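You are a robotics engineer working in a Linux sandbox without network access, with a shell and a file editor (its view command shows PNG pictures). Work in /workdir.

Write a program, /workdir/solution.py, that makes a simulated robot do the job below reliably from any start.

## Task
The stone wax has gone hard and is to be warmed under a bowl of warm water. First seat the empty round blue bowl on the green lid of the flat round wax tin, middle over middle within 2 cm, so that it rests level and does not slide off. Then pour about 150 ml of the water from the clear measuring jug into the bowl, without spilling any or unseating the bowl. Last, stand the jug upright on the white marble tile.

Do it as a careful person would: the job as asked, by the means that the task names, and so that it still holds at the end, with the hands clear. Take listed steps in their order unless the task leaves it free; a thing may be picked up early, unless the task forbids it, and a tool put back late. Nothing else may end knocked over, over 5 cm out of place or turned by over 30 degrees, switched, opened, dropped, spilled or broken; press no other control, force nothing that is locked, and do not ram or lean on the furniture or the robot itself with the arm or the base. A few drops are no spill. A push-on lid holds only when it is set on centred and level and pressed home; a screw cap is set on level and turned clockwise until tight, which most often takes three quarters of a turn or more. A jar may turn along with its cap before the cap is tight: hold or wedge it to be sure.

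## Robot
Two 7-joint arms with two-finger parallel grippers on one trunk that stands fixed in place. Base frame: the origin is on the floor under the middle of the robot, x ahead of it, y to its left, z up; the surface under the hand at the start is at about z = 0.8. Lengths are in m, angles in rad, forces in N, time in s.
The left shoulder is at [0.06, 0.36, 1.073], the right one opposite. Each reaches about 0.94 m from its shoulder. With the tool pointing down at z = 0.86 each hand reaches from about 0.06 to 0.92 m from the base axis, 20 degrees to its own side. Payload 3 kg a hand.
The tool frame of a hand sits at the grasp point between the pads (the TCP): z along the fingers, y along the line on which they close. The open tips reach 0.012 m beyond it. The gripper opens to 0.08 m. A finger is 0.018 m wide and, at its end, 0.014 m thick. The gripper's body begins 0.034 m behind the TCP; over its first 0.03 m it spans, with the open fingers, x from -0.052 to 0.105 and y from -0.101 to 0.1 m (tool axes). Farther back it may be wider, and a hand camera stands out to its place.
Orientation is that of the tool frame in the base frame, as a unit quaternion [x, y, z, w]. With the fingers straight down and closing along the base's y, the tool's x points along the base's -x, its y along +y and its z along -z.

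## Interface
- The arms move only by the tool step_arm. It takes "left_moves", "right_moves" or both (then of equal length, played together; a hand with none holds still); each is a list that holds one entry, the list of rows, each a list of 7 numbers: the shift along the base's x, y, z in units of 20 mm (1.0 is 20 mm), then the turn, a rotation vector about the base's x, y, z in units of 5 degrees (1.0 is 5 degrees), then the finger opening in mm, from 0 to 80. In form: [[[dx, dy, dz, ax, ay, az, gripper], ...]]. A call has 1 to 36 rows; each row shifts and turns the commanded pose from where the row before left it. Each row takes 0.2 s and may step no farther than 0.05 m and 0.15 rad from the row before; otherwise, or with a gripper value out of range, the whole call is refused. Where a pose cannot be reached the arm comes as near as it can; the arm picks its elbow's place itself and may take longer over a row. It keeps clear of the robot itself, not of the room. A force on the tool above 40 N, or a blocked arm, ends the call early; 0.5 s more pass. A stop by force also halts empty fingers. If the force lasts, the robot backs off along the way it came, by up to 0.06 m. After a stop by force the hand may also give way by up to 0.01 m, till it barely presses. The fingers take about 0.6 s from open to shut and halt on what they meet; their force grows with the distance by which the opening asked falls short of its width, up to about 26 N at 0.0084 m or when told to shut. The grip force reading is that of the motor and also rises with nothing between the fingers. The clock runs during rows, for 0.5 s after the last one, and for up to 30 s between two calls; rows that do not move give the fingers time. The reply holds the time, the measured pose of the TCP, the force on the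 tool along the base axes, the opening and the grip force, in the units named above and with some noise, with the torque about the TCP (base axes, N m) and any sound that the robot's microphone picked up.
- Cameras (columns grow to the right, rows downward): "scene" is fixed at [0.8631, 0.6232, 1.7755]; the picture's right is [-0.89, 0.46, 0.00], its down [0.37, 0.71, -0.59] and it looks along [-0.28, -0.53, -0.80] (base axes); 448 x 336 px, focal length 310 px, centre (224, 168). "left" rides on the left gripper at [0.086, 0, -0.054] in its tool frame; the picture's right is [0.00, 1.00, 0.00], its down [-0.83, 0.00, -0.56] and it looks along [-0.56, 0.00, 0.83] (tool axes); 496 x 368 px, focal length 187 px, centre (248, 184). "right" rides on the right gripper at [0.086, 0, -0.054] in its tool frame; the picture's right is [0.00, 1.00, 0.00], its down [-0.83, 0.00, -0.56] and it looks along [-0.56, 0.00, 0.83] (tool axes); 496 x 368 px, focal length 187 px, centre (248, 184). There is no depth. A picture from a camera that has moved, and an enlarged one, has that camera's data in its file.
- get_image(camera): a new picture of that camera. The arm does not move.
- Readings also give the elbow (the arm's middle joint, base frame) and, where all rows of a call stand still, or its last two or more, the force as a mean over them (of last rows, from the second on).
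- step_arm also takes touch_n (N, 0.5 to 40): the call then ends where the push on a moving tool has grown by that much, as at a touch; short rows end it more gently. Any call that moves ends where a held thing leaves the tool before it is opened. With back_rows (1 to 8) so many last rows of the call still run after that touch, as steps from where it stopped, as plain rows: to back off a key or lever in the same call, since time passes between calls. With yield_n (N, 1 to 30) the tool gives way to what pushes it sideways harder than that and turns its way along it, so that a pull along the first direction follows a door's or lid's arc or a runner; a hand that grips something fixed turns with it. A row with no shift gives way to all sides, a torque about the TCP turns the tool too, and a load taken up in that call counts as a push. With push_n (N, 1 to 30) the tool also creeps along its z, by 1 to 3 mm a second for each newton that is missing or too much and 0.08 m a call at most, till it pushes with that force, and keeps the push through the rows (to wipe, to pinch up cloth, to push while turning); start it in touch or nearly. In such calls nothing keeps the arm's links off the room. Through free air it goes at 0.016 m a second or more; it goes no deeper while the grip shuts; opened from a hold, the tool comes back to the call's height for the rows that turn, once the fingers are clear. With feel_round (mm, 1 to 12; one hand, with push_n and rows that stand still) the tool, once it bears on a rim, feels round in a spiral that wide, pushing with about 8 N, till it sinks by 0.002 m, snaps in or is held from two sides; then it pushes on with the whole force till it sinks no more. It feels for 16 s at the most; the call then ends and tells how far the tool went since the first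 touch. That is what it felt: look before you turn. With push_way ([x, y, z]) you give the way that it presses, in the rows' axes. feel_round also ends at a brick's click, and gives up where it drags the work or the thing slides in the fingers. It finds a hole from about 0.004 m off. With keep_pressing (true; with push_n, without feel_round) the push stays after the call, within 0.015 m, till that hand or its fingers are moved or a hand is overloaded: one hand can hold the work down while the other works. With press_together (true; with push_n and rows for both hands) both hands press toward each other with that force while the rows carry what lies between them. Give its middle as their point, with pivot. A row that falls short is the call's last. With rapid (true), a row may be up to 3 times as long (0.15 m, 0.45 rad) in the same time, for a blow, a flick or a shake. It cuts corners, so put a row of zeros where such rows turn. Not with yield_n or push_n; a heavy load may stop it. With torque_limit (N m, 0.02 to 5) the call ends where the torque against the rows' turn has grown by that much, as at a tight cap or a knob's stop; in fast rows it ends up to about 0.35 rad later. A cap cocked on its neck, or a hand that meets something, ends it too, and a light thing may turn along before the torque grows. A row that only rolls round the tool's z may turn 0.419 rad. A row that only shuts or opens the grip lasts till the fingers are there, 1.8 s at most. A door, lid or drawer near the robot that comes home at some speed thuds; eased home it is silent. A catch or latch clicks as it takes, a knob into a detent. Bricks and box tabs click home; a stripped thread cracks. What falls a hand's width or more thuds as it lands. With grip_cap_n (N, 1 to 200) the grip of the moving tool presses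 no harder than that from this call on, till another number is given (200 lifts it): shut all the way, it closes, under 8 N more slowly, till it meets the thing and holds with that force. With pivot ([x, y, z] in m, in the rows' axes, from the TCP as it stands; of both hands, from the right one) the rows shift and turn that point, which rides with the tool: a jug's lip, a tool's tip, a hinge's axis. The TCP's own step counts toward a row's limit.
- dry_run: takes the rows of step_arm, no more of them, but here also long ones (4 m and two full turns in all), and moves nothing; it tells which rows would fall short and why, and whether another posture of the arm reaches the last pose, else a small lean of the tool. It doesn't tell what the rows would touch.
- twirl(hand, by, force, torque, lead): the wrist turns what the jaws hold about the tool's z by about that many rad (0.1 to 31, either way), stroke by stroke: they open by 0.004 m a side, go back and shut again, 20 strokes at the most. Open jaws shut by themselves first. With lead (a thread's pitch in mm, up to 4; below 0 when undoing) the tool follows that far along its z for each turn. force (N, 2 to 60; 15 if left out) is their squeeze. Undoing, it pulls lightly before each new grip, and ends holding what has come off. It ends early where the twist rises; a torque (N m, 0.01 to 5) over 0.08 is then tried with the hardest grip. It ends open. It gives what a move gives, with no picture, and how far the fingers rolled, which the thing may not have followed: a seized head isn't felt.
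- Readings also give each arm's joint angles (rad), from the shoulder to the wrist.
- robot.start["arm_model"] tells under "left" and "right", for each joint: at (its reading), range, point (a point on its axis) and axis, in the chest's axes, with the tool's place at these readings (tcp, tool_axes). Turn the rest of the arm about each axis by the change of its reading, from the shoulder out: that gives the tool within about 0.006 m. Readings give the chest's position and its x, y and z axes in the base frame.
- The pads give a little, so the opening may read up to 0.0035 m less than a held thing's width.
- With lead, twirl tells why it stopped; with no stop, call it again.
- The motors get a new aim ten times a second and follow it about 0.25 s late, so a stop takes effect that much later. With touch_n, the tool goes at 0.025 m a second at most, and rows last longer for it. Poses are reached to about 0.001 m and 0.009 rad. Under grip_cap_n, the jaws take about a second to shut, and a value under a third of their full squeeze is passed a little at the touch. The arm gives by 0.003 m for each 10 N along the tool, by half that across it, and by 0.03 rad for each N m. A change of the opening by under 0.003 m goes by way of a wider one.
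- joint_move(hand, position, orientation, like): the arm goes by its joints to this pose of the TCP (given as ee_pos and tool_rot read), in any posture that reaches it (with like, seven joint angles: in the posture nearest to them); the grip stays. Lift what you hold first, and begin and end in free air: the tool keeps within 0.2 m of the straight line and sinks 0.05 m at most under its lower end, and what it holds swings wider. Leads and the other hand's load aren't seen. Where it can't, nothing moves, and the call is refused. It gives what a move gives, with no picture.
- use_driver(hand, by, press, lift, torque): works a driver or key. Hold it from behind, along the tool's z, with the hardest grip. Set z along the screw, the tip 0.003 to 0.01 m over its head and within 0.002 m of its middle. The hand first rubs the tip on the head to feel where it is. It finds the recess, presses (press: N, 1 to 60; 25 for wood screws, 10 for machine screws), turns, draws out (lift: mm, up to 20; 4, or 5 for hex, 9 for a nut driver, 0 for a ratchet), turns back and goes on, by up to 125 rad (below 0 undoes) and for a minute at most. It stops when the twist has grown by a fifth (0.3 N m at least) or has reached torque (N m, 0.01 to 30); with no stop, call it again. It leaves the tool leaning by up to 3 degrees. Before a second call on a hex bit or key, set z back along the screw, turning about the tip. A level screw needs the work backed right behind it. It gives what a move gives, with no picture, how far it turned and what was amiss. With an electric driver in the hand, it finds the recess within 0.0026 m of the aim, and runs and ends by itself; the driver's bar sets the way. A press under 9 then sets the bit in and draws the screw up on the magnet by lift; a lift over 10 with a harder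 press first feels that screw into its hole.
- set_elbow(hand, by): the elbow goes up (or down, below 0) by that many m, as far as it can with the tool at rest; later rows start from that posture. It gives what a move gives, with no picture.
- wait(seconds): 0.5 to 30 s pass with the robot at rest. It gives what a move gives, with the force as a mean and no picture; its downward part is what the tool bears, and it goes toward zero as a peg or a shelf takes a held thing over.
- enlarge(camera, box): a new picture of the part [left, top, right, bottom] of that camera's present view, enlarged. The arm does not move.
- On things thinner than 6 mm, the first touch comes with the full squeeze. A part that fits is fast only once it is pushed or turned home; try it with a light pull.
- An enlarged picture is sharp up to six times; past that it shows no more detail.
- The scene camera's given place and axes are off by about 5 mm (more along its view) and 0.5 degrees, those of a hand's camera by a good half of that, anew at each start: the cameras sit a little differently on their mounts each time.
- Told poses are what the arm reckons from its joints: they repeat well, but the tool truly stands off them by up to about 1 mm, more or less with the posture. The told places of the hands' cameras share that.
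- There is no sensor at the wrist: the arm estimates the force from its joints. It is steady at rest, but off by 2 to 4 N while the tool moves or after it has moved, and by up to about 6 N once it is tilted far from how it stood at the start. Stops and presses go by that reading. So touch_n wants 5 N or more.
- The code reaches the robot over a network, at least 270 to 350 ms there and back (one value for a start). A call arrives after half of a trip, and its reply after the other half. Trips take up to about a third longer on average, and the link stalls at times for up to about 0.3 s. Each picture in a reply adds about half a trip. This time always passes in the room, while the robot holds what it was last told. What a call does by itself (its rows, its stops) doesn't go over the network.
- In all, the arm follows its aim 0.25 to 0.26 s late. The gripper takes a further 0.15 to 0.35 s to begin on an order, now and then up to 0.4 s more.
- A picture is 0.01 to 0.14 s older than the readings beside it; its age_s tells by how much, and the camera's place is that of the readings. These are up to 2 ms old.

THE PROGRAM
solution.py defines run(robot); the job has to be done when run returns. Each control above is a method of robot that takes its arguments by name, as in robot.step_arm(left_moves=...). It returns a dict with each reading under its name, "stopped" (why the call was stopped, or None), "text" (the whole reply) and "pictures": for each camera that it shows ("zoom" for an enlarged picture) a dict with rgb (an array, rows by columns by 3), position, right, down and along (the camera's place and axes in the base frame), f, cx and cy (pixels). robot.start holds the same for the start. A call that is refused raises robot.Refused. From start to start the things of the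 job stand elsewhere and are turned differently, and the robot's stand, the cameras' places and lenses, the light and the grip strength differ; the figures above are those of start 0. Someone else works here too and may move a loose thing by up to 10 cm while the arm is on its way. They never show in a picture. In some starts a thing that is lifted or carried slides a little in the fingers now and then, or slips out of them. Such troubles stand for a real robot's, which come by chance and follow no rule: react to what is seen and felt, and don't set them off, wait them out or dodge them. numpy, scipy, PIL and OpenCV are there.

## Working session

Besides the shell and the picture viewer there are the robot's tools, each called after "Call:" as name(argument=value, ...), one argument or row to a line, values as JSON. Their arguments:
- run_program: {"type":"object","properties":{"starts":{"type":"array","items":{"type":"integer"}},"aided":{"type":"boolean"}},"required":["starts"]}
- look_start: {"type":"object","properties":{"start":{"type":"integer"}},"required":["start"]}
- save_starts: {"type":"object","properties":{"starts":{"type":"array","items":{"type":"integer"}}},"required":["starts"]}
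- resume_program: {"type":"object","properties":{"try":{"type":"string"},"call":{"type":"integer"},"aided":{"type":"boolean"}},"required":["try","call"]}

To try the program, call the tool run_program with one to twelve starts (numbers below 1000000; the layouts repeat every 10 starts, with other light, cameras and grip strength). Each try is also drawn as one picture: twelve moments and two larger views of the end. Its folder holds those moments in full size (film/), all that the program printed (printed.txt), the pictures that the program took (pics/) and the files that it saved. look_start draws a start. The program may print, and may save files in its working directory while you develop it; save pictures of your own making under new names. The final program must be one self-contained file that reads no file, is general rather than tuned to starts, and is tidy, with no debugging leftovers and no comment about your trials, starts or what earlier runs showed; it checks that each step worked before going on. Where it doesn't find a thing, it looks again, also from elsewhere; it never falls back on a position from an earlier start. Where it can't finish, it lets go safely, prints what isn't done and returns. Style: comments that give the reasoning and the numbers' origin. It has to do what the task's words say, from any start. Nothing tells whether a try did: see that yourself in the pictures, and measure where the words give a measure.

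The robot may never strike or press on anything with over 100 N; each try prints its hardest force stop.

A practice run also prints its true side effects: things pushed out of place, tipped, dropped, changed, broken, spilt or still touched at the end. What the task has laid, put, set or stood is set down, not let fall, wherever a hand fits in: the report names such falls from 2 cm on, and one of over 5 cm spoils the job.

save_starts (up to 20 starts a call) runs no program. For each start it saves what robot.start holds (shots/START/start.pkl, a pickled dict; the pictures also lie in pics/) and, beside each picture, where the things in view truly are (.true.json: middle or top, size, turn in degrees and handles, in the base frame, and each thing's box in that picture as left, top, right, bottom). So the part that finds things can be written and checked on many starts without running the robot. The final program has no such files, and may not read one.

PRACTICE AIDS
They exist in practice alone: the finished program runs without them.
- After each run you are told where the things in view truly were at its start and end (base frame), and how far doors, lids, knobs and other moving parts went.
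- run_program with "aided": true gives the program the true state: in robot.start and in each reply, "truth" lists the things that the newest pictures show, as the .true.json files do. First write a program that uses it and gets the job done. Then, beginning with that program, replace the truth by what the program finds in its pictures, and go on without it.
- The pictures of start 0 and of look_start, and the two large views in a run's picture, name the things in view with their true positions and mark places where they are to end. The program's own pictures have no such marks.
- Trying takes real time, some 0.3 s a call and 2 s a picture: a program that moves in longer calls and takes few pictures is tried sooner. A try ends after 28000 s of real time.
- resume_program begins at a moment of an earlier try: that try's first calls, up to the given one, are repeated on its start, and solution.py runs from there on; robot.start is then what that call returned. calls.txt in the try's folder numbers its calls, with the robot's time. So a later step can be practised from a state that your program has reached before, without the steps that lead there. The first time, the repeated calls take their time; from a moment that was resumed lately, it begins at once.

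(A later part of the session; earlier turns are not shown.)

```bash
cd /workdir; sed -n 1,420p dev/core.py
```

```text
"""Seat the bowl on the wax tin, pour 150 ml into it and stand the jug on the tile.

Each thing is found by laying its outline over the edges in the hand cameras' pictures.
One hand works while the other one watches. The left hand moves the bowl, the right one
the jug; both hold by pinching the wall at the rim.

A pose is [x, y, z, yaw, lean about x, lean about y]: first the yaw, then the lean. The
yaw is never wrapped, so it also tells how far a wrist is wound. A thing's origin is the
middle of its foot. A hand's is the TCP, with z pointing up the wrist and the camera at -x.
Sizes of things were measured in enlarged pictures; all lengths are in m.
"""
import cv2
import numpy as np
from scipy.spatial.transform import Rotation

DEG = np.pi / 180
UP = np.array([0.0, 0.0, 1.0])

TABLE = 0.8
WANTED_ML = 150
BOWL_RADIUS, BOWL_HEIGHT = 0.095, 0.081
TIN_HEIGHT = 0.032
TILE_HALF, TILE_HEIGHT = 0.1, 0.009
JUG_HEIGHT = 0.145
JUG_LIP = np.array([0.071, 0.0, JUG_HEIGHT])  # the spout points along the jug's x
CAMERA = np.array([-0.086, 0.0, 0.054])  # its place on the hand


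class Setback(Exception):
    """A step did not work out; it may be tried again from a safe state."""


# ---------------------------------------------------------------- geometry

def heading(angle):
    return np.array([np.cos(angle), np.sin(angle), 0.0])


def bearing(vector):
    return np.arctan2(vector[..., 1], vector[..., 0])


def wrapped(angle):
    return (angle + np.pi) % (2 * np.pi) - np.pi


def apart(a, b):
    """Distance on the level."""
    return np.linalg.norm(a[..., :2] - b[..., :2], axis=-1)


def pose_at(position, yaw=0.0, lean=0.0, towards=0.0):
    """A pose whose top leans by `lean` towards the bearing `towards`."""
    return np.r_[position[:3], yaw, -lean * np.sin(towards), lean * np.cos(towards)]


def axes_of(poses):
    flat = poses.reshape(-1, 6)
    zero = np.zeros(len(flat))
    turn = (Rotation.from_rotvec(np.c_[flat[:, 4:], zero])
            * Rotation.from_rotvec(np.c_[zero, zero, flat[:, 3]]))
    return turn.as_matrix().reshape(poses.shape[:-1] + (3, 3))


def pose_from(position, axes, near):
    """The pose with these axes whose yaw is nearest to `near`."""
    pose = pose_at(position, 0.0, np.arccos(min(axes[2, 2], 1.0)), bearing(axes[:, 2]))
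    pose[3] = near + wrapped(bearing(axes_of(pose).T @ axes[:, 0]) - near)
    return pose


def placed(poses, points):
    return points @ np.swapaxes(axes_of(poses), -1, -2) + poses[..., None, :3]


def chained(a, b):
    return pose_from(placed(a, b[:3])[0], axes_of(a) @ axes_of(b), a[3] + b[3])


def inverse(pose):
    back = axes_of(pose).T
    return pose_from(-back @ pose[:3], back, -pose[3])


def raised(pose, height):
    return pose + np.r_[UP * height, 0, 0, 0]


def drawn_back(pose, distance):
    """The pose moved along its own z."""
    return chained(pose, pose_at(UP * distance))


def arc(radius, height, half=np.pi, pieces=48):
    angle = np.linspace(-half, half, pieces + 1)
    return np.c_[radius * np.cos(angle), radius * np.sin(angle), np.full(pieces + 1, height)]


def polyline(corners, piece):
    corners = np.array(corners)
    sides = [np.linspace(a, b, int(np.ceil(np.linalg.norm(b - a) / piece)), endpoint=False)
             for a, b in zip(corners, corners[1:])]
    return np.vstack(sides + [corners[-1:]])


def square(half, height):
    corners = [(1, 1), (-1, 1), (-1, -1), (1, -1), (1, 1)]
    return polyline([(x * half, y * half, height) for x, y in corners], 0.02)


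def disc(radius, height):
    return np.vstack([arc(radius * part, height, pieces=12) for part in (0.4, 0.7, 1.0)])


def strokes(*lines):
    """An outline: the middles of the lines' pieces, and a point just ahead of each."""
    a = np.vstack([line[:-1] for line in lines])
    b = np.vstack([line[1:] for line in lines])
    return np.array([0.5 * a + 0.5 * b, 0.4 * a + 0.6 * b])


# ---------------------------------------------------------------- the things

def jug_bore(height):
    """The jug's inner radius."""
    return 0.0485 + 0.062 * height


def jug_holds(tilt):
    """The ml that stay in the jug at this tilt: thin slices, cut off level with the spout."""
    step = 0.0005
    height = np.arange(0.003, JUG_HEIGHT, step)
    radius = jug_bore(height)
    # The water leaves halfway out along the narrow spout, 0.065 from the axis.
    cut = np.clip((0.065 - (JUG_HEIGHT - height) / np.tan(tilt)) / radius, -1, 1)
    return 1e6 * step * np.sum(radius**2 * (np.arccos(cut) - cut * np.sqrt(1 - cut**2)))


def tilt_that_leaves(ml):
    tilts = np.arange(85, 5, -1) * DEG
    return np.interp(ml, [jug_holds(tilt) for tilt in tilts], tilts)


def jug_outline():
    """The rim, which swells into the spout, and the top bar of the handle."""
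    angle = np.linspace(-np.pi, np.pi, 73)
    radius = 0.0592 + 0.012 * np.exp(-(angle / 0.29)**2)
    half = [(-0.062, 0.011, 0.137), (-0.094, 0.011, 0.137), (-0.096, 0.008, 0.135)]
    handle = polyline(half + [(x, -y, z) for x, y, z in half[::-1]], 0.003)
    return strokes(arc(radius, JUG_HEIGHT, pieces=72), handle)


def finger_outline():
    """Edges of the wide open fingers on the side that faces the camera, as (y, z)."""
    edges = [[(0.040, -0.0085), (0.055, -0.0085), (0.055, 0.006)],
             [(0.050, -0.0075), (0.050, 0.006)],
             [(0.0565, 0.0075), (0.0675, 0.023), (0.0675, 0.033)],
             [(0.0492, 0.0072), (0.0397, 0.0163), (0.046, 0.0285)]]
    return strokes(*[polyline([(-0.008, side * y, z) for y, z in edge], 0.002)
                     for edge in edges for side in (1, -1)])


class Thing:
    """An outline, and a test of the colours inside and outside it.

    Colours are logarithms of (R, G, B), so that their differences outlast a change of
    light. Each limit lies about midway between the thing and its nearest look-alike.
    """

    def __init__(self, name, outline, inside, outside, colours_fit, least_match):
        self.name, self.outline, self.least_match = name, outline, least_match
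        self.inside, self.outside, self.colours_fit = inside, outside, colours_fit


def is_blue(inside, _outside):
    return inside[2] - inside[0] > 0.3


def is_dark_green(inside, outside):
    red, green, blue = inside - outside
    return red < -0.3 and green - red > 0.04 and green - blue > 0.02


def is_water(inside, outside):
    red, green, blue = inside - outside
    return (-0.5 < green < 0.22 and 0.025 < blue - red < 0.25 and green - red > 0.012
            and not is_blue(inside, outside))


def is_white(inside, outside):
    return abs(inside[2] - inside[0] + 0.05) < 0.25 and (inside - outside).mean() > -0.35


def water_at(level):
    """The jug is all but invisible from afar; the edge of its water is not."""
    return Thing("jug", strokes(arc(jug_bore(level), level)), disc(0.04, level),
                 arc(0.075, level), is_water, 0.4)


# The tin's x is turned to the camera: its foot and the lid's skirt show on that side only.
TIN_FRONT = [arc(0.042, 0.001, 1.3, 14), arc(0.045, 0.0205, 1.3, 14)]
TIN = Thing("tin", strokes(*TIN_FRONT, arc(0.0455, TIN_HEIGHT), arc(0.0385, 0.033)),
            disc(0.033, TIN_HEIGHT), arc(0.07, 0.02), is_dark_green, 0.45)
COVERED_TIN = strokes(*TIN_FRONT, arc(0.0455, TIN_HEIGHT, 1.3, 14))
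BOWL = Thing("bowl", strokes(arc(BOWL_RADIUS, BOWL_HEIGHT, pieces=72)),
             disc(0.075, BOWL_HEIGHT), arc(0.12, BOWL_HEIGHT), is_blue, 0.4)
TILE = Thing("tile", strokes(square(TILE_HALF, TILE_HEIGHT)), disc(0.09, TILE_HEIGHT),
             square(0.12, 0.0), is_white, 0.45)
BOWL_RIM = strokes(arc(BOWL_RADIUS, 0.0, pieces=72))  # about its own middle
JUG_OUTLINE = jug_outline()


# ---------------------------------------------------------------- seeing

def blurred(image, sigma):
    return cv2.GaussianBlur(image, (0, 0), sigma)


class Picture:
    def __init__(self, shot, mount_error):
        self.axes = np.array([shot["right"], shot["down"], shot["along"]])
        self.eye = np.array(shot["position"]) + mount_error @ self.axes
        self.focal = shot["f"]
        self.centre = np.array([shot["cx"], shot["cy"]]) - 0.5  # pixels count from their middle
        self.colours = np.log(shot["rgb"].astype(np.float32) + 12)  # 12 quiets the dark grain
        self.size = np.array(self.colours.shape[1::-1])
        # The direction of each edge as a doubled angle, of length 1 once it stands out of
        # the grain: glass then counts as much as paint. Soft shadows are filtered out.
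        dy, dx = np.gradient(blurred(self.colours, 0.8) - blurred(self.colours, 3), axis=(0, 1))
        xx, yy, xy = (blurred((a * b).sum(2), 1) for a, b in ((dx, dx), (dy, dy), (dx, dy)))
        strength = xx + yy + 1.5 * np.median(xx + yy) + 1e-9
        edges = np.dstack([yy - xx, -2 * xy]) / strength[..., None]
        # A skirt round each edge leads a search to it from some pixels away.
        self.edges = (edges + blurred(edges, 1.5)) / 2

    def pixels(self, points):
        ray = (points - self.eye) @ self.axes.T
        pixels = self.centre + self.focal * ray[..., :2] / np.maximum(ray[..., 2:], 1e-3)
        return pixels.astype(np.float32)

    def shows(self, points):
        pixels = self.pixels(points)
        return ((pixels >= 0) & (pixels <= self.size - 1)).all(-1)

    def colours_at(self, points):
        return cv2.remap(self.colours, self.pixels(points)[None], None, cv2.INTER_LINEAR,
                         borderMode=cv2.BORDER_REPLICATE)[0]

    def match(self, poses, outline):
        """For each pose, about the share of the outline that runs along edges."""
        at, ahead = (self.pixels(placed(poses, points)) for points in outline)
        x, y = np.moveaxis(ahead - at, -1, 0)
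        edge = cv2.remap(self.edges, at, None, cv2.INTER_LINEAR)
        along = edge[..., 0] * (x * x - y * y) + edge[..., 1] * 2 * x * y
        return (along / (x * x + y * y + 1e-12)).mean(-1)

    def colours_fit(self, thing, pose):
        return thing.colours_fit(*(np.median(self.colours_at(placed(pose, points)), axis=0)
                                   for points in (thing.inside, thing.outside)))


def fitted(pictures, outline, pose, spread, rounds=20):
    """The best pose within about `spread` of the given one, and its match.

    Differential evolution: it follows the slanting ridges on which distance trades
    against height and lean, and hidden parts of the outline do not lead it astray.
    """
    chance = np.random.default_rng(0)
    trials = pose + chance.uniform(-1, 1, (100 * rounds, 6)) * spread
    for _ in range(rounds):
        marks = np.mean([picture.match(trials, outline) for picture in pictures], axis=0)
        best = trials[np.argsort(marks)[-50:]]
        a, b, c = best[chance.integers(len(best), size=(3, 300))]
        children = a + chance.uniform(0.1, 0.8, (len(a), 1)) * (b - c)
        trials = np.vstack([best, np.clip(children, pose - spread, pose + spread)])
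    return best[-1], marks.max()


def slack(level, height=0.0, yaw=0.0, lean=0.0):
    return np.array([level, level, height, yaw, lean, lean])


def search(picture, thing, around, span):
    """The thing's pose, upright within `span` of `around` and at that height, or None."""
    step = 3.5 * np.linalg.norm(around[:3] - picture.eye) / picture.focal  # 3.5 px
    offsets = np.arange(-span, span + step, step)
    yaws = np.arange(0, 90, 7.5) * DEG if thing is TILE else [0.0]
    poses = np.array(np.meshgrid(around[0] + offsets, around[1] + offsets, around[2],
                                 yaws, 0, 0)).reshape(6, -1).T
    poses = poses[picture.shows(poses[:, :3])]
    if not len(poses):
        return None
    if thing is not TILE:
        poses[:, 3] = bearing(picture.eye - poses[:, :3])
    batches = np.array_split(poses, len(poses) // 4000 + 1)
    marks = np.concatenate([picture.match(batch, thing.outline) for batch in batches])
    found, best_match = None, thing.least_match
    spread = slack(step, yaw=7.5 * DEG if thing is TILE else 0.0)
    for _ in range(12):
        peak = poses[marks.argmax()]
        marks[apart(poses, peak) < 3 * step] = -1
        pose, match = fitted([picture], thing.outline, peak, spread, rounds=4)
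        if match > best_match and picture.colours_fit(thing, pose):
            found, best_match = pose, match
    return found


def read_jug(picture, rough):
    """The standing jug's pose and its water's level from a near view, or None if unclear."""
    rim = strokes(arc(0.0592, JUG_HEIGHT, pieces=72))
    pose, _ = fitted([picture], rim, rough, slack(0.014, 0.006))
    turns = np.tile(pose, (180, 1))
    turns[:, 3] = np.arange(-180, 180, 2) * DEG
    marks = picture.match(turns, JUG_OUTLINE)
    pose = turns[marks.argmax()]
    # Spout and handle are a third of the outline; they must win clearly over chance edges.
    lead = marks.max() - marks[abs(wrapped(turns[:, 3] - pose[3])) > 20 * DEG].max()
    pose, match = fitted([picture], JUG_OUTLINE, pose, slack(0.003, 0.003, 4 * DEG))
    if match < 0.25 or lead < 0.05:
        return None
    pose[2] = rough[2]
    levels = np.arange(0.008, 0.12, 0.001)
    marks = [picture.match(pose[None], water_at(level).outline)[0] for level in levels]
    return pose, levels[np.argmax(marks)]


def read_pool(picture, bowl):
    """The ml in the bowl, from the ring that still water draws on its far wall."""
    bowl, _ = fitted([picture], BOWL.outline, bowl, slack(0.008, 0.008))
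    bowl[3] = bearing(bowl[:3] - picture.eye)
    # The inner wall as (height, radius, ml below). It starts at the edge of the floor, which
    # is the only ring of a dry bowl. Seen through water that one remains, so outer rings
    # get a bonus.
    heights, radii, ml = np.transpose([(0.0087, 0.055, 0), (0.0205, 0.0697, 153), (0.036, 0.08, 430)])
    levels = np.arange(0.008, 0.036, 0.0002)
    marks = np.array([picture.match(bowl[None], strokes(arc(radius, level, 85 * DEG)))[0]
                      for level, radius in zip(levels, np.interp(levels, heights, radii))])
    best = np.argmax(marks + 15 * levels * (marks > 0.4))
    return np.interp(levels[best], heights, ml) if marks[best] > 0.4 else 0.0


class Camera:
    def __init__(self, robot, name):
        self.robot, self.name = robot, name
        self.mount_error = np.zeros(3)
        self.whole = None  # its last picture, for as long as it has not moved

    def picture(self):
        shot = self.robot.get_image(camera=self.name)["pictures"][self.name]
        self.whole = Picture(shot, self.mount_error)
        return self.whole

    def close_up(self, middle, radius):
        """An enlargement that shows this much round `middle`."""
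        whole = self.whole or self.picture()
        half = whole.focal * radius / max((middle[:3] - whole.eye) @ whole.axes[2], radius)
        half = np.minimum(half * whole.size / whole.size[1], whole.size / 2)
        centre = np.clip(whole.pixels(middle[:3]), half, whole.size - half)
        box = [int(value) for value in np.r_[centre - half, centre + half]]
        shot = self.robot.enlarge(camera=self.name, box=box)["pictures"]["zoom"]
        return Picture(shot, self.mount_error)


# ---------------------------------------------------------------- moving

# The longest row (m, rad) of an empty hand, of a loaded one, and when feeling for a touch.
FREE, LADEN, FEELING = (0.04, 0.13), (0.016, 0.07), (0.004, 0.02)
PINCH_OPENING = 30  # mm: 13 mm of play on each side of a wall
HOVER = 0.07  # from a pinch back to where the finger tips are 3 cm clear of the rim
FREE_AIR = TABLE + JUG_HEIGHT + 0.07  # the jug is the tallest thing where the hands go


class Hand(Camera):
    def __init__(self, robot, side):
        super().__init__(robot, side)
        self.reading = robot.start
        model = robot.start["arm_model"][side]
        self.shoulder = np.add(robot.start["chest position"], model["point"][0])
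        # The middle of the last joint's range; the right arm is the left one's mirror image.
        self.easy_yaw = np.sign(self.shoulder[1]) * np.mean(model["range"][6])
        self.opening = 80
        self.pose = self.measured(0.0)
        self.way_back = []  # the poses that lead to where the load can be set down
        self.mount_error = self.calibrate(robot.start["pictures"][side])

    def calibrate(self, shot):
        """How far the camera sits off its told place, judged by where it sees the fingers."""
        picture = Picture(shot, np.zeros(3))
        seen, match = fitted([picture], finger_outline(), self.pose, slack(0.013, 0.013), 30)
        return picture.axes @ (self.pose - seen)[:3] if match > 0.4 else np.zeros(3)

    def measured(self, near):
        tool = Rotation.from_quat(self.reading[self.name + "_tool_rot"]).as_matrix()
        return pose_from(np.array(self.reading[self.name + "_ee_pos"]), tool * [-1, 1, -1], near)

    def holds(self):
        """The walls are 3 to 4 mm thick; empty fingers shut to nothing."""
        return self.opening == 0 and self.reading[self.name + "_width"] > 0.0012

    def wound(self, pose):
        """The same pose, with the yaw that is nearest to the middle of the wrist's range."""
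        middle = bearing(pose[:3] - self.shoulder) + self.easy_yaw
        return np.r_[pose[:3], middle + wrapped(pose[3] - middle), pose[4:]]

    def rows(self, poses):
        rows = []
        for a, b in zip([self.pose, *poses], poses):
            turn = Rotation.from_matrix(axes_of(b) @ axes_of(a).T).as_rotvec()
            rows.append(np.r_[(b - a)[:3] / 0.02, turn / (5 * DEG), self.opening].tolist())
        return {self.name + "_moves": [rows]}

    def paced(self, way, pace, ramp):
        """For each call its poses along the way, which gather and lose speed over `ramp` rows."""
        way = np.array([self.pose, *way])
        legs = np.diff(way, axis=0)
        effort = np.maximum(np.linalg.norm(legs[:, :3], axis=1) / pace[0],
                            (abs(legs[:, 3]) + np.linalg.norm(legs[:, 4:], axis=1)) / pace[1])
        marks = np.r_[0, np.cumsum(effort + 1e-9)]
        calls = int(marks[-1] // (36 - ramp)) + 1  # a call takes 36 rows
        count = np.arange(1, int(marks[-1] / calls) + ramp + 1)
```

```bash
cd /workdir; sed -n 420,1000p dev/core.py
```

```text
        count = np.arange(1, int(marks[-1] / calls) + ramp + 1)
        speed = np.minimum(np.minimum(count, count[::-1]), ramp)
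        stops = (np.arange(calls)[:, None] + np.cumsum(speed) / speed.sum()) * marks[-1] / calls
        return np.stack([np.interp(stops, marks, column) for column in way.T], axis=-1)

    def reaches(self, *way):
        """Ask the robot; the way is cut into long rows that pass through each of its poses."""
        poses = [pose for a, b in zip([self.pose, *way], way)
                 for pose in np.linspace(a, b, int(abs(b[3] - a[3])) + 2)[1:]]
        return "every row is in reach" in self.robot.dry_run(**self.rows(poses))["text"]

    def go(self, way, pace, **options):
        """Follow the way; False if the robot stopped or fell short of its end."""
        self.whole = None
        for poses in self.paced(way, pace, 1 if pace is FEELING else 3):
            self.reading = self.robot.step_arm(**self.rows(poses), **options)
            self.pose = poses[-1]
            measured = self.measured(self.pose[3])
            miss = measured - self.pose
            if self.reading["stopped"] or np.linalg.norm(miss[:3]) > 0.006 or abs(miss[3]) > 0.06:
                self.pose = self.wound(measured)  # the next rows count from here
                return False
        return True

    def move(self, *way, pace=None):
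        laden = self.holds()
        arrived = self.go(way, pace or (LADEN if laden else FREE))
        if laden and not self.holds():
            raise Setback(f"the {self.name} hand lost its load")
        if not arrived:
            raise Setback(f"the {self.name} hand did not arrive: "
                          + (self.reading["stopped"] or "out of reach"))

    def feel(self, goal, force):
        """Creep to the goal or up to something firm; returns how far short of it the hand is.

        The force reading wanders while the arm moves, so a stop counts only if the hand
        gets no farther at the next push.
        """
        for _ in range(5):
            before = self.pose
            self.go([goal], FEELING, touch_n=force)
            short = np.linalg.norm((goal - self.pose)[:3])
            if min(short, np.linalg.norm((before - self.pose)[:3])) < 0.003:
                break
        return short

    def travel(self, goal):
        """Take the empty hand there by way of free air."""
        goal = self.wound(goal)
        self.move(*[raised(pose, max(FREE_AIR - pose[2], 0)) for pose in (self.pose, goal)], goal)

    def view(self, target, azimuth, elevation, distance, lean=0.0):
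        """Bring the camera to look along `azimuth` and down on the target, as near as it gets."""
        pose = pose_at(np.zeros(3), azimuth, -lean, azimuth)
        away = UP * np.sin(elevation) - heading(azimuth) * np.cos(elevation)
        pose[:3] = target[:3] + distance * away - axes_of(pose) @ CAMERA
        easy = np.r_[self.shoulder[0] + 0.5, self.shoulder[1], pose[2:]]
        for pose in np.linspace(pose, easy, 12):
            if self.reaches(self.wound(pose)):
                break
        self.travel(pose)

    def jaws(self, opening):
        self.opening = opening
        self.reading = self.robot.step_arm(**self.rows([self.pose] * 2))

    def pinch(self, grip, lift):
        """From above the rim, go down astride the wall, shut on it and note the way back."""
        self.way_back = []
        self.move(drawn_back(grip, HOVER - 0.015))
        if self.feel(grip, 8) > 0.003:
            raise Setback(f"the {self.name} fingers met something on the way down")
        self.jaws(0)
        if not self.holds() or self.reading[self.name + "_width"] > 0.008:
            self.release()
            raise Setback(f"the {self.name} fingers did not close on the wall")
        self.way_back = [raised(self.pose, lift)]

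    def release(self):
        self.jaws(PINCH_OPENING)
        self.go([drawn_back(self.pose, HOVER)], LADEN)

    def let_go(self):
        """From any state: set down what is held, open and draw back."""
        if self.holds() and self.way_back:
            self.go(self.way_back, LADEN)
        if self.holds():
            self.feel(raised(self.pose, -0.1), 5)
        if self.opening == 0:
            self.release()
        self.go([raised(self.pose, max(FREE_AIR - self.pose[2], 0))], LADEN)


# ---------------------------------------------------------------- the job

# Loads are carried just over the tin and the tile, so that what slips out lands on its foot.
BOWL_LIFT, JUG_LIFT = 0.05, 0.03


def pinch_on(azimuth, radius, height, flare, quarter):
    """A hand's pose on a thing: astride its wall and in line with the wall's flare."""
    return pose_at(radius * heading(azimuth) + height * UP, azimuth + quarter * np.pi / 2,
                   flare, azimuth)


def bowl_pinch(azimuth):
    # 27 mm deep, so that the palm, 34 mm behind the TCP, just clears the rim.
    return pinch_on(azimuth, 0.0865, BOWL_HEIGHT - 0.027, 14 * DEG, 1)


def jug_pinches(*from_handle):
    # As deep as the palm allows, with the hand turned either way.
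    return [pinch_on(np.pi + angle * DEG, 0.0565, JUG_HEIGHT - 0.03, 3.3 * DEG, quarter)
            for angle in from_handle for quarter in (1, -1)]


# A finger fits 29 deg from the handle. There the tipped jug twists the pads least.
POURING_PINCHES = jug_pinches(-29, 29)
CARRYING_PINCHES = jug_pinches(-29, 29, -80, 80, -130, 130)


def pouring(bowl, tilt):
    """The jug's pose at this tilt, on the way from upright beside the bowl to pouring.

    The lip comes in from outside the rim to 35 mm short of the middle, and sinks so that
    the jug's wall stays 2 cm off the rim. Meanwhile the spout swings from the left
    towards the robot, which keeps the wrist within the arm's reach.
    """
    tilts = np.array([0, 45, 70]) * DEG
    azimuth = np.interp(tilt, tilts, [105, 140, 140]) * DEG
    short = np.interp(tilt, tilts, [0.108, 0.038, 0.032])
    height = BOWL_HEIGHT + np.interp(tilt, tilts, [0.083, 0.062, 0.036])
    lip = pose_at(bowl[:3] - short * heading(azimuth) + height * UP, azimuth, tilt, azimuth)
    return chained(lip, pose_at(-JUG_LIP))


def beside(bowl):
    """Where the carried jug makes ready to pour: far enough for its handle to swing round."""
    jug = chained(pouring(bowl, 0.0), pose_at([-0.06, 0.0, 0.0]))
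    return raised(jug, TABLE + JUG_LIFT - jug[2])


class Job:
    def __init__(self, robot):
        self.robot = robot
        self.left, self.right = Hand(robot, "left"), Hand(robot, "right")
        self.scene = Camera(robot, "scene")
        self.known = {}  # where each thing was last seen, by name
        self.level = 0.04  # of the water in the jug; a guess that is near enough to find it
        self.at_first, self.poured = None, 0.0  # ml in the jug before pouring; in the bowl
        self.jug_grip = None  # the right hand's pose on the jug
        self.to_do = [self.find_the_things, self.seat_the_bowl, self.pour_the_water,
                      self.stand_the_jug]

    # ---- finding

    def glance(self, camera, thing):
        """Look for the thing without moving, as far round as it may have been pushed."""
        pose = search(camera.picture(), thing, self.known[thing.name], 0.14)
        if pose is not None:
            self.known[thing.name] = pose
        return pose

    def survey(self, hand, *things):
        """Look over the table from one place after another until all these things are seen."""
        missing = list(things)
        side = np.sign(hand.shoulder[1])
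        for x, y, z in ((0.56, 0.28, 1.22), (0.48, 0.4, 1.15), (0.66, 0.2, 1.15), (0.5, 0.15, 1.3)):
            hand.travel(pose_at([x, side * y, z]))
            picture = hand.picture()
            for thing in list(missing):
                pose = search(picture, thing, np.array([x + 0.15, side * y, TABLE]), 0.5)
                if pose is not None:
                    self.known[thing.name] = pose
                    missing.remove(thing)
            if not missing:
                return
        raise Setback("cannot find the " + " and the ".join(thing.name for thing in missing))

    def look_down(self, hand, name, turn=0, distance=0.27):
        """View a thing from above, along the arm or turned from that by some degrees."""
        pose = self.known[name]
        hand.view(raised(pose, 0.1), bearing(pose[:3] - hand.shoulder) + turn * DEG,
                  72 * DEG, distance, -5 * DEG)

    def find(self, hand, thing):
        """Look from where the empty hand is, then from three sides, then over the table."""
        for turn in (None, 0, 60, -60):
            if turn is not None:
                self.look_down(hand, thing.name, turn)
            if self.glance(hand, thing) is not None:
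                break
        else:
            self.survey(hand, thing)
        return self.known[thing.name]

    def find_the_things(self):
        self.survey(self.right, TIN, TILE, water_at(self.level))
        self.survey(self.left, BOWL)

    # ---- the bowl

    def measure_bowl(self):
        """The free bowl's whole pose: it may stand on the table, on the tin or half on it."""
        hand = self.left
        for turn in (0, 60, -60):
            rough = raised(self.find(hand, BOWL), BOWL_HEIGHT)
            rim, match = fitted([hand.close_up(rough, 0.125)], BOWL_RIM, pose_at(rough),
                                slack(0.035, 0.04, lean=0.3), 30)
            bowl = drawn_back(rim, -BOWL_HEIGHT)
            if match > 0.55 and bowl[2] > TABLE - 0.012:
                # The fit is good to 4 deg and 5 mm; half on the tin the bowl leans by 15 deg.
                if np.hypot(*bowl[4:]) < 6 * DEG:
                    floor = TABLE + TIN_HEIGHT * (bowl[2] > TABLE + TIN_HEIGHT / 2)
                    bowl = pose_at([*rim[:2], floor])
                self.known["bowl"] = bowl
                return bowl
            self.look_down(hand, "bowl", turn)
        raise Setback("the bowl's rim cannot be made out")

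    def watch_tin(self):
        """From low down, the right hand still sees the tin's front when the bowl is on it."""
        self.right.view(raised(self.known["tin"], 0.02), 20 * DEG, 29 * DEG, 0.38, 30 * DEG)

    def measure_tin(self):
        rough = self.glance(self.right, TIN)
        if rough is not None:
            close_up = self.right.close_up(raised(rough, 0.015), 0.06)
            self.known["tin"], match = fitted([close_up], TIN.outline, rough, slack(0.012))
            if match > TIN.least_match:
                return self.known["tin"]
        raise Setback("the tin cannot be seen")

    def tin_stays(self):
        """Whether the tin is still where it was measured, now that the bowl hides its lid."""
        tin = self.known["tin"]
        close_up = self.right.close_up(raised(tin, 0.015), 0.07)
        pose, match = fitted([close_up], COVERED_TIN, tin, slack(0.008))
        return match > 0.33 and apart(pose, tin) < 0.006

    def take_bowl(self):
        """Pinch the bowl on the side nearest the shoulder, and lift it."""
        hand = self.left
        hand.opening = PINCH_OPENING
        bowl = self.known["bowl"]
        for _ in range(4):
            pinch = bowl_pinch(bearing(hand.shoulder - bowl[:3]) - bowl[3])
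            hand.travel(drawn_back(chained(bowl, pinch), HOVER + 0.015))
            bowl = self.measure_bowl()
            pinch = bowl_pinch(bearing(hand.shoulder - bowl[:3]) - bowl[3])
            grip = hand.wound(chained(bowl, pinch))
            if np.linalg.norm((drawn_back(grip, HOVER + 0.015) - hand.pose)[:3]) < 0.015:
                hand.pinch(grip, BOWL_LIFT)
                hand.move(*hand.way_back)
                return pinch
        raise Setback("the bowl is not under the hand")

    def held_bowl(self, pinch):
        """The hand's true pose on the bowl, which sags, twists and may have slid.

        The holding hand sees its rim from near, the watching hand sees it whole.
        """
        hand = self.left
        expected = drawn_back(chained(hand.pose, inverse(pinch)), BOWL_HEIGHT)
        pictures = [hand.picture(), self.right.close_up(expected, 0.12)]
        rim, match = fitted(pictures, BOWL_RIM, raised(expected, -0.012),
                            slack(0.025, 0.03, lean=0.15), 30)
        if match < 0.35:
            raise Setback("the bowl does not hang as it was taken")
        pinch = chained(inverse(drawn_back(rim, -BOWL_HEIGHT)), hand.pose)
        if pinch[2] > BOWL_HEIGHT - 0.008:
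            raise Setback("the bowl has slid to the finger tips")
        return pinch

    def seat_the_bowl(self):
        hand = self.left
        self.find(self.right, TIN)
        self.watch_tin()
        pinch = self.take_bowl()

        def over_tin(aside, height):
            # The hand comes from the left and ends there, out of the other one's sight line.
            side = 110 * DEG
            foot = self.known["tin"][:3] + aside * heading(side) + height * UP
            return hand.wound(chained(pose_at(foot, side - bearing(pinch)), pinch))

        for _ in range(3):
            hand.move(over_tin(0.15, BOWL_LIFT))
            self.measure_tin()
            pinch = self.held_bowl(pinch)
            hand.move(over_tin(0.13, BOWL_LIFT), over_tin(0.0, BOWL_LIFT))
            pinch = self.held_bowl(pinch)
            hand.move(over_tin(0.0, TIN_HEIGHT + 0.012))
            # 3 mm past the lid cover the error of the fit; the pinch gives that much.
            landed = hand.feel(over_tin(0.0, TIN_HEIGHT - 0.003), 5) < 0.008
            if landed and self.tin_stays():
                break
            hand.way_back.insert(0, over_tin(0.0, BOWL_LIFT))
            hand.move(hand.way_back[0])
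            del hand.way_back[0]
        else:
            raise Setback("the tin is not under the bowl")
        self.known["bowl"] = raised(pose_at(self.known["tin"]), TIN_HEIGHT)
        hand.release()
        if not (self.tin_stays() and self.bowl_sits()):
            raise Setback("the bowl does not sit level on the middle of the lid")

    def bowl_sits(self):
        """Level, up on the lid and centred: 14 mm leave 6 of the 2 cm for the looks' errors."""
        bowl = self.measure_bowl()
        return (not bowl[4:].any() and bowl[2] > TABLE + TIN_HEIGHT / 2
                and apart(bowl, self.known["tin"]) < 0.014)

    # ---- the jug

    def off_tile_middle(self, pose):
        """How far from the tile's middle, measured square to its nearer edge."""
        return abs(placed(inverse(self.known["tile"]), pose[:3])[0, :2]).max()

    def measure_jug(self):
        """Look into the jug from above, from other sides if its handle does not show."""
        hand = self.right
        for turn, distance in ((0, 0.27), (50, 0.24), (-50, 0.24), (0, 0.21), (100, 0.24)):
            jug = self.known["jug"]
            self.look_down(hand, "jug", turn, distance)
            rough = self.glance(hand, water_at(self.level))
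            if rough is None:
                self.survey(hand, water_at(self.level))
            elif apart(rough, jug) < 0.05:
                rough[2] = TABLE + TILE_HEIGHT * (self.off_tile_middle(rough) < TILE_HALF)
                seen = read_jug(hand.close_up(raised(rough, 0.1), 0.115), rough)
                if seen is not None:
                    self.known["jug"], self.level = seen
                    return seen[0]
        raise Setback("the jug cannot be seen standing upright")

    def holding(self, jugs, pinch):
        """The hand's poses for these poses of the jug."""
        return [self.right.wound(chained(jug, pinch)) for jug in jugs]

    def take_jug(self, pinches, route):
        """Shut on the jug in the first of these ways with which it can follow the route.

        Returns False if there is none.
        """
        hand = self.right
        hand.opening = PINCH_OPENING
        for _ in range(3):
            jug = self.measure_jug()
            for pinch in pinches:
                # The outer finger stands 0.031 beyond the wall; 15 mm more keep it off the bowl.
                finger = placed(jug, 0.0875 * heading(bearing(pinch)))[0]
                way = self.holding([raised(jug, HOVER), jug, *route], pinch)
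                if apart(finger, self.known["bowl"]) > BOWL_RADIUS + 0.015 and hand.reaches(*way):
                    break
            else:
                return False
            hand.travel(drawn_back(way[1], HOVER))
            still = self.glance(hand, water_at(self.level))
            if still is not None and apart(still, jug) < 0.012:
                self.known["jug"], self.jug_grip = jug, pinch
                hand.pinch(way[1], JUG_LIFT)
                return True
        raise Setback("the jug is not under the hand")

    def water_in_hand(self, expected, spread):
        """The middle of the water's edge, in the right hand's axes."""
        hand = self.right
        middle = pose_at(placed(hand.pose, expected)[0])
        ring = strokes(arc(jug_bore(self.level), 0.0, pieces=72))
        pose, match = fitted([hand.close_up(middle, 0.075)], ring, middle, spread, 30)
        if match < 0.4:
            raise Setback("the jug is not in the hand as it should be")
        return placed(inverse(hand.pose), pose[:3])[0]

    def carry_jug(self, goal):
        """Lift the jug and take it there, first away from the bowl if the handle might hit it."""
        hand, bowl = self.right, self.known["bowl"]
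        jug = chained(hand.pose, inverse(self.jug_grip))
        hand.move(raised(hand.pose, max(TABLE + JUG_LIFT - jug[2], 0)))
        outwards = max(0.23 - apart(jug, bowl), 0) * heading(bearing(jug - bowl))
        clear = hand.pose + np.r_[outwards, 0, 0, 0]
        hand.way_back = [clear, hand.pose, *hand.way_back]
        hand.move(clear, *self.holding([goal], self.jug_grip))

    def set_jug_down(self, floor):
        """Lower the jug until it is borne. It may have slid by 0.03, and then lands that early."""
        hand = self.right
        jug = chained(hand.pose, inverse(self.jug_grip))
        if hand.feel(raised(hand.pose, floor - jug[2] - 0.015), 5) < 0.003:
            raise Setback("nothing bears the jug")
        self.known["jug"] = pose_at([*jug[:2], floor], jug[3])
        hand.release()

    def make_room(self):
        """Move the jug to a free place, turned so that it can be taken for pouring."""
        bowl = self.known["bowl"]
        places = [beside(bowl) + np.r_[x, y, 0, 0, 0, 0]
                  for y in (-0.04, -0.12, -0.2) for x in (-0.06, -0.12, -0.18)]
        # The jug's foot (radius 0.051) must miss the tile.
        place = next(place for place in places if self.off_tile_middle(place) > TILE_HALF + 0.065)
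        if not self.take_jug(CARRYING_PINCHES, [place]):
            raise Setback("no grip on the jug is within reach")
        self.carry_jug(place)
        self.set_jug_down(TABLE)

    def tipping(self, start, end):
        """The hand's way from one tilt of the jug to another."""
        tilts = np.linspace(start, end, int(abs(end - start) / (5 * DEG)) + 2)
        return self.holding([pouring(self.known["bowl"], tilt) for tilt in tilts], self.jug_grip)

    def pool(self):
        bowl = self.known["bowl"]
        return read_pool(self.left.close_up(raised(bowl, 0.055), 0.1), bowl)

    def pour_the_water(self):
        hand, bowl = self.right, self.known["bowl"]
        self.left.opening = 80
        # From here the pool's far edge shows, and the hand is well clear of the jug.
        self.left.view(raised(bowl, 0.02), -70 * DEG, 46 * DEG, 0.48, 10 * DEG)
        route = [beside(bowl), *[pouring(bowl, tilt * DEG) for tilt in (0, 15, 30, 45, 60, 72)]]
        while not self.take_jug(POURING_PINCHES, route):
            self.make_room()
        # Its water shows how far the jug slides down in the fingers on the way.
        water = self.water_in_hand(placed(inverse(self.jug_grip), self.level * UP)[0],
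                                   slack(0.012, 0.01))
        self.carry_jug(beside(bowl))
        slide = water[2] - self.water_in_hand(water - 0.015 * UP, slack(0.01, 0.025))[2]
        if slide > 0.012:
            raise Setback("the jug has slid too far to pour safely")
        self.jug_grip = drawn_back(self.jug_grip, slide)
        if not self.bowl_sits():
            self.to_do.insert(0, self.seat_the_bowl)
            raise Setback("the bowl no longer sits on the tin")

        way_back = [*self.holding([beside(bowl)], self.jug_grip), *hand.way_back]
        area = np.pi * jug_bore(self.level / 2)**2
        in_jug = 1e6 * area * (self.level - 0.003)
        self.at_first = self.at_first or in_jug
        drained, self.poured = self.at_first - in_jug, self.pool()
        if abs(self.poured - drained) > 70:
            self.poured = drained
        pause = tilt_that_leaves(in_jug) - 10 * DEG
        hand.move(*self.tipping(0.0, pause))
        hand.way_back = self.tipping(pause, 0.0) + way_back
        for _ in range(4):
            before = self.poured
            portion = min(WANTED_ML - before, 115)
            if portion < 12:
                break
            in_jug -= portion
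            tilt = tilt_that_leaves(in_jug)
            hand.move(*self.tipping(pause, tilt), pace=FEELING)
            self.robot.wait(seconds=2)
            hand.move(*self.tipping(tilt, pause))
            self.robot.wait(seconds=0.5)
            self.poured = self.pool()
            if abs(self.poured - before - portion) > 70:
                raise Setback("the jug did not pour as its tilt foretold")
            self.level -= 1e-6 * (self.poured - before) / area
        hand.move(*self.tipping(pause, 0.0), way_back[0])
        hand.way_back = way_back

    def place_on_tile(self):
        """The jug's pose, as near the tile's middle as the arm reaches and the bowl allows."""
        hand, tile = self.right, self.known["tile"]
        home = bearing(hand.shoulder - tile[:3])
        # The jug's foot stays wholly on the tile up to 0.049 off the middle, and stands firm
        # up to 0.075. With the pinch on its near side, the arm reaches farthest.
        grid = np.arange(-0.075, 0.076, 0.0125)
        for offset in sorted(((x, y, TILE_HEIGHT) for x in grid for y in grid), key=np.linalg.norm):
            jug = pose_at(placed(tile, np.array(offset))[0], home - bearing(self.jug_grip))
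            way = self.holding([raised(jug, HOVER), jug], self.jug_grip)
            if (apart(jug, self.known["bowl"]) > 0.19 and apart(way[0], hand.shoulder) < 0.82
                    and hand.reaches(*way)):
                return jug
        raise Setback("the tile is out of reach")

    def jug_is_on_tile(self):
        """Seen with an empty hand. The water's edge is a level ring only in an upright jug."""
        jug = self.find(self.right, water_at(self.level))
        self.find(self.right, TILE)
        return self.off_tile_middle(jug) < 0.085

    def stand_the_jug(self):
        hand = self.right
        if not hand.holds():
            if self.jug_is_on_tile():
                return
            if not self.take_jug(CARRYING_PINCHES, []):
                raise Setback("no grip on the jug is within reach")
        for _ in range(3):
            tile = self.known["tile"]
            self.carry_jug(raised(self.place_on_tile(), JUG_LIFT - TILE_HEIGHT))
            if self.glance(hand, TILE) is None and self.glance(self.scene, TILE) is None:
                raise Setback("the tile cannot be seen under the jug")
            if apart(self.known["tile"], tile) < 0.02:
                break
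        else:
            raise Setback("the tile is not under the jug")
        self.set_jug_down(TABLE + TILE_HEIGHT)
        if not self.jug_is_on_tile():
            raise Setback("the jug does not stand on the tile")


def run(robot):
    job = Job(robot)
    setbacks = 0
    while job.to_do and setbacks < 8:
        step = job.to_do[0]
        try:
            step()
            job.to_do.remove(step)
        except (Setback, robot.Refused) as trouble:
            setbacks += 1
            print(f"Could not {step.__name__.replace('_', ' ')}: {trouble}.")
            job.left.let_go()
            job.right.let_go()
    job.right.let_go()
    if job.to_do:
        print("Not done: " + ", ".join(step.__name__.replace("_", " ") for step in job.to_do) + ".")
    else:
        print(f"Done: the bowl sits on the tin with about {job.poured:.0f} ml, the jug on the tile.")
```

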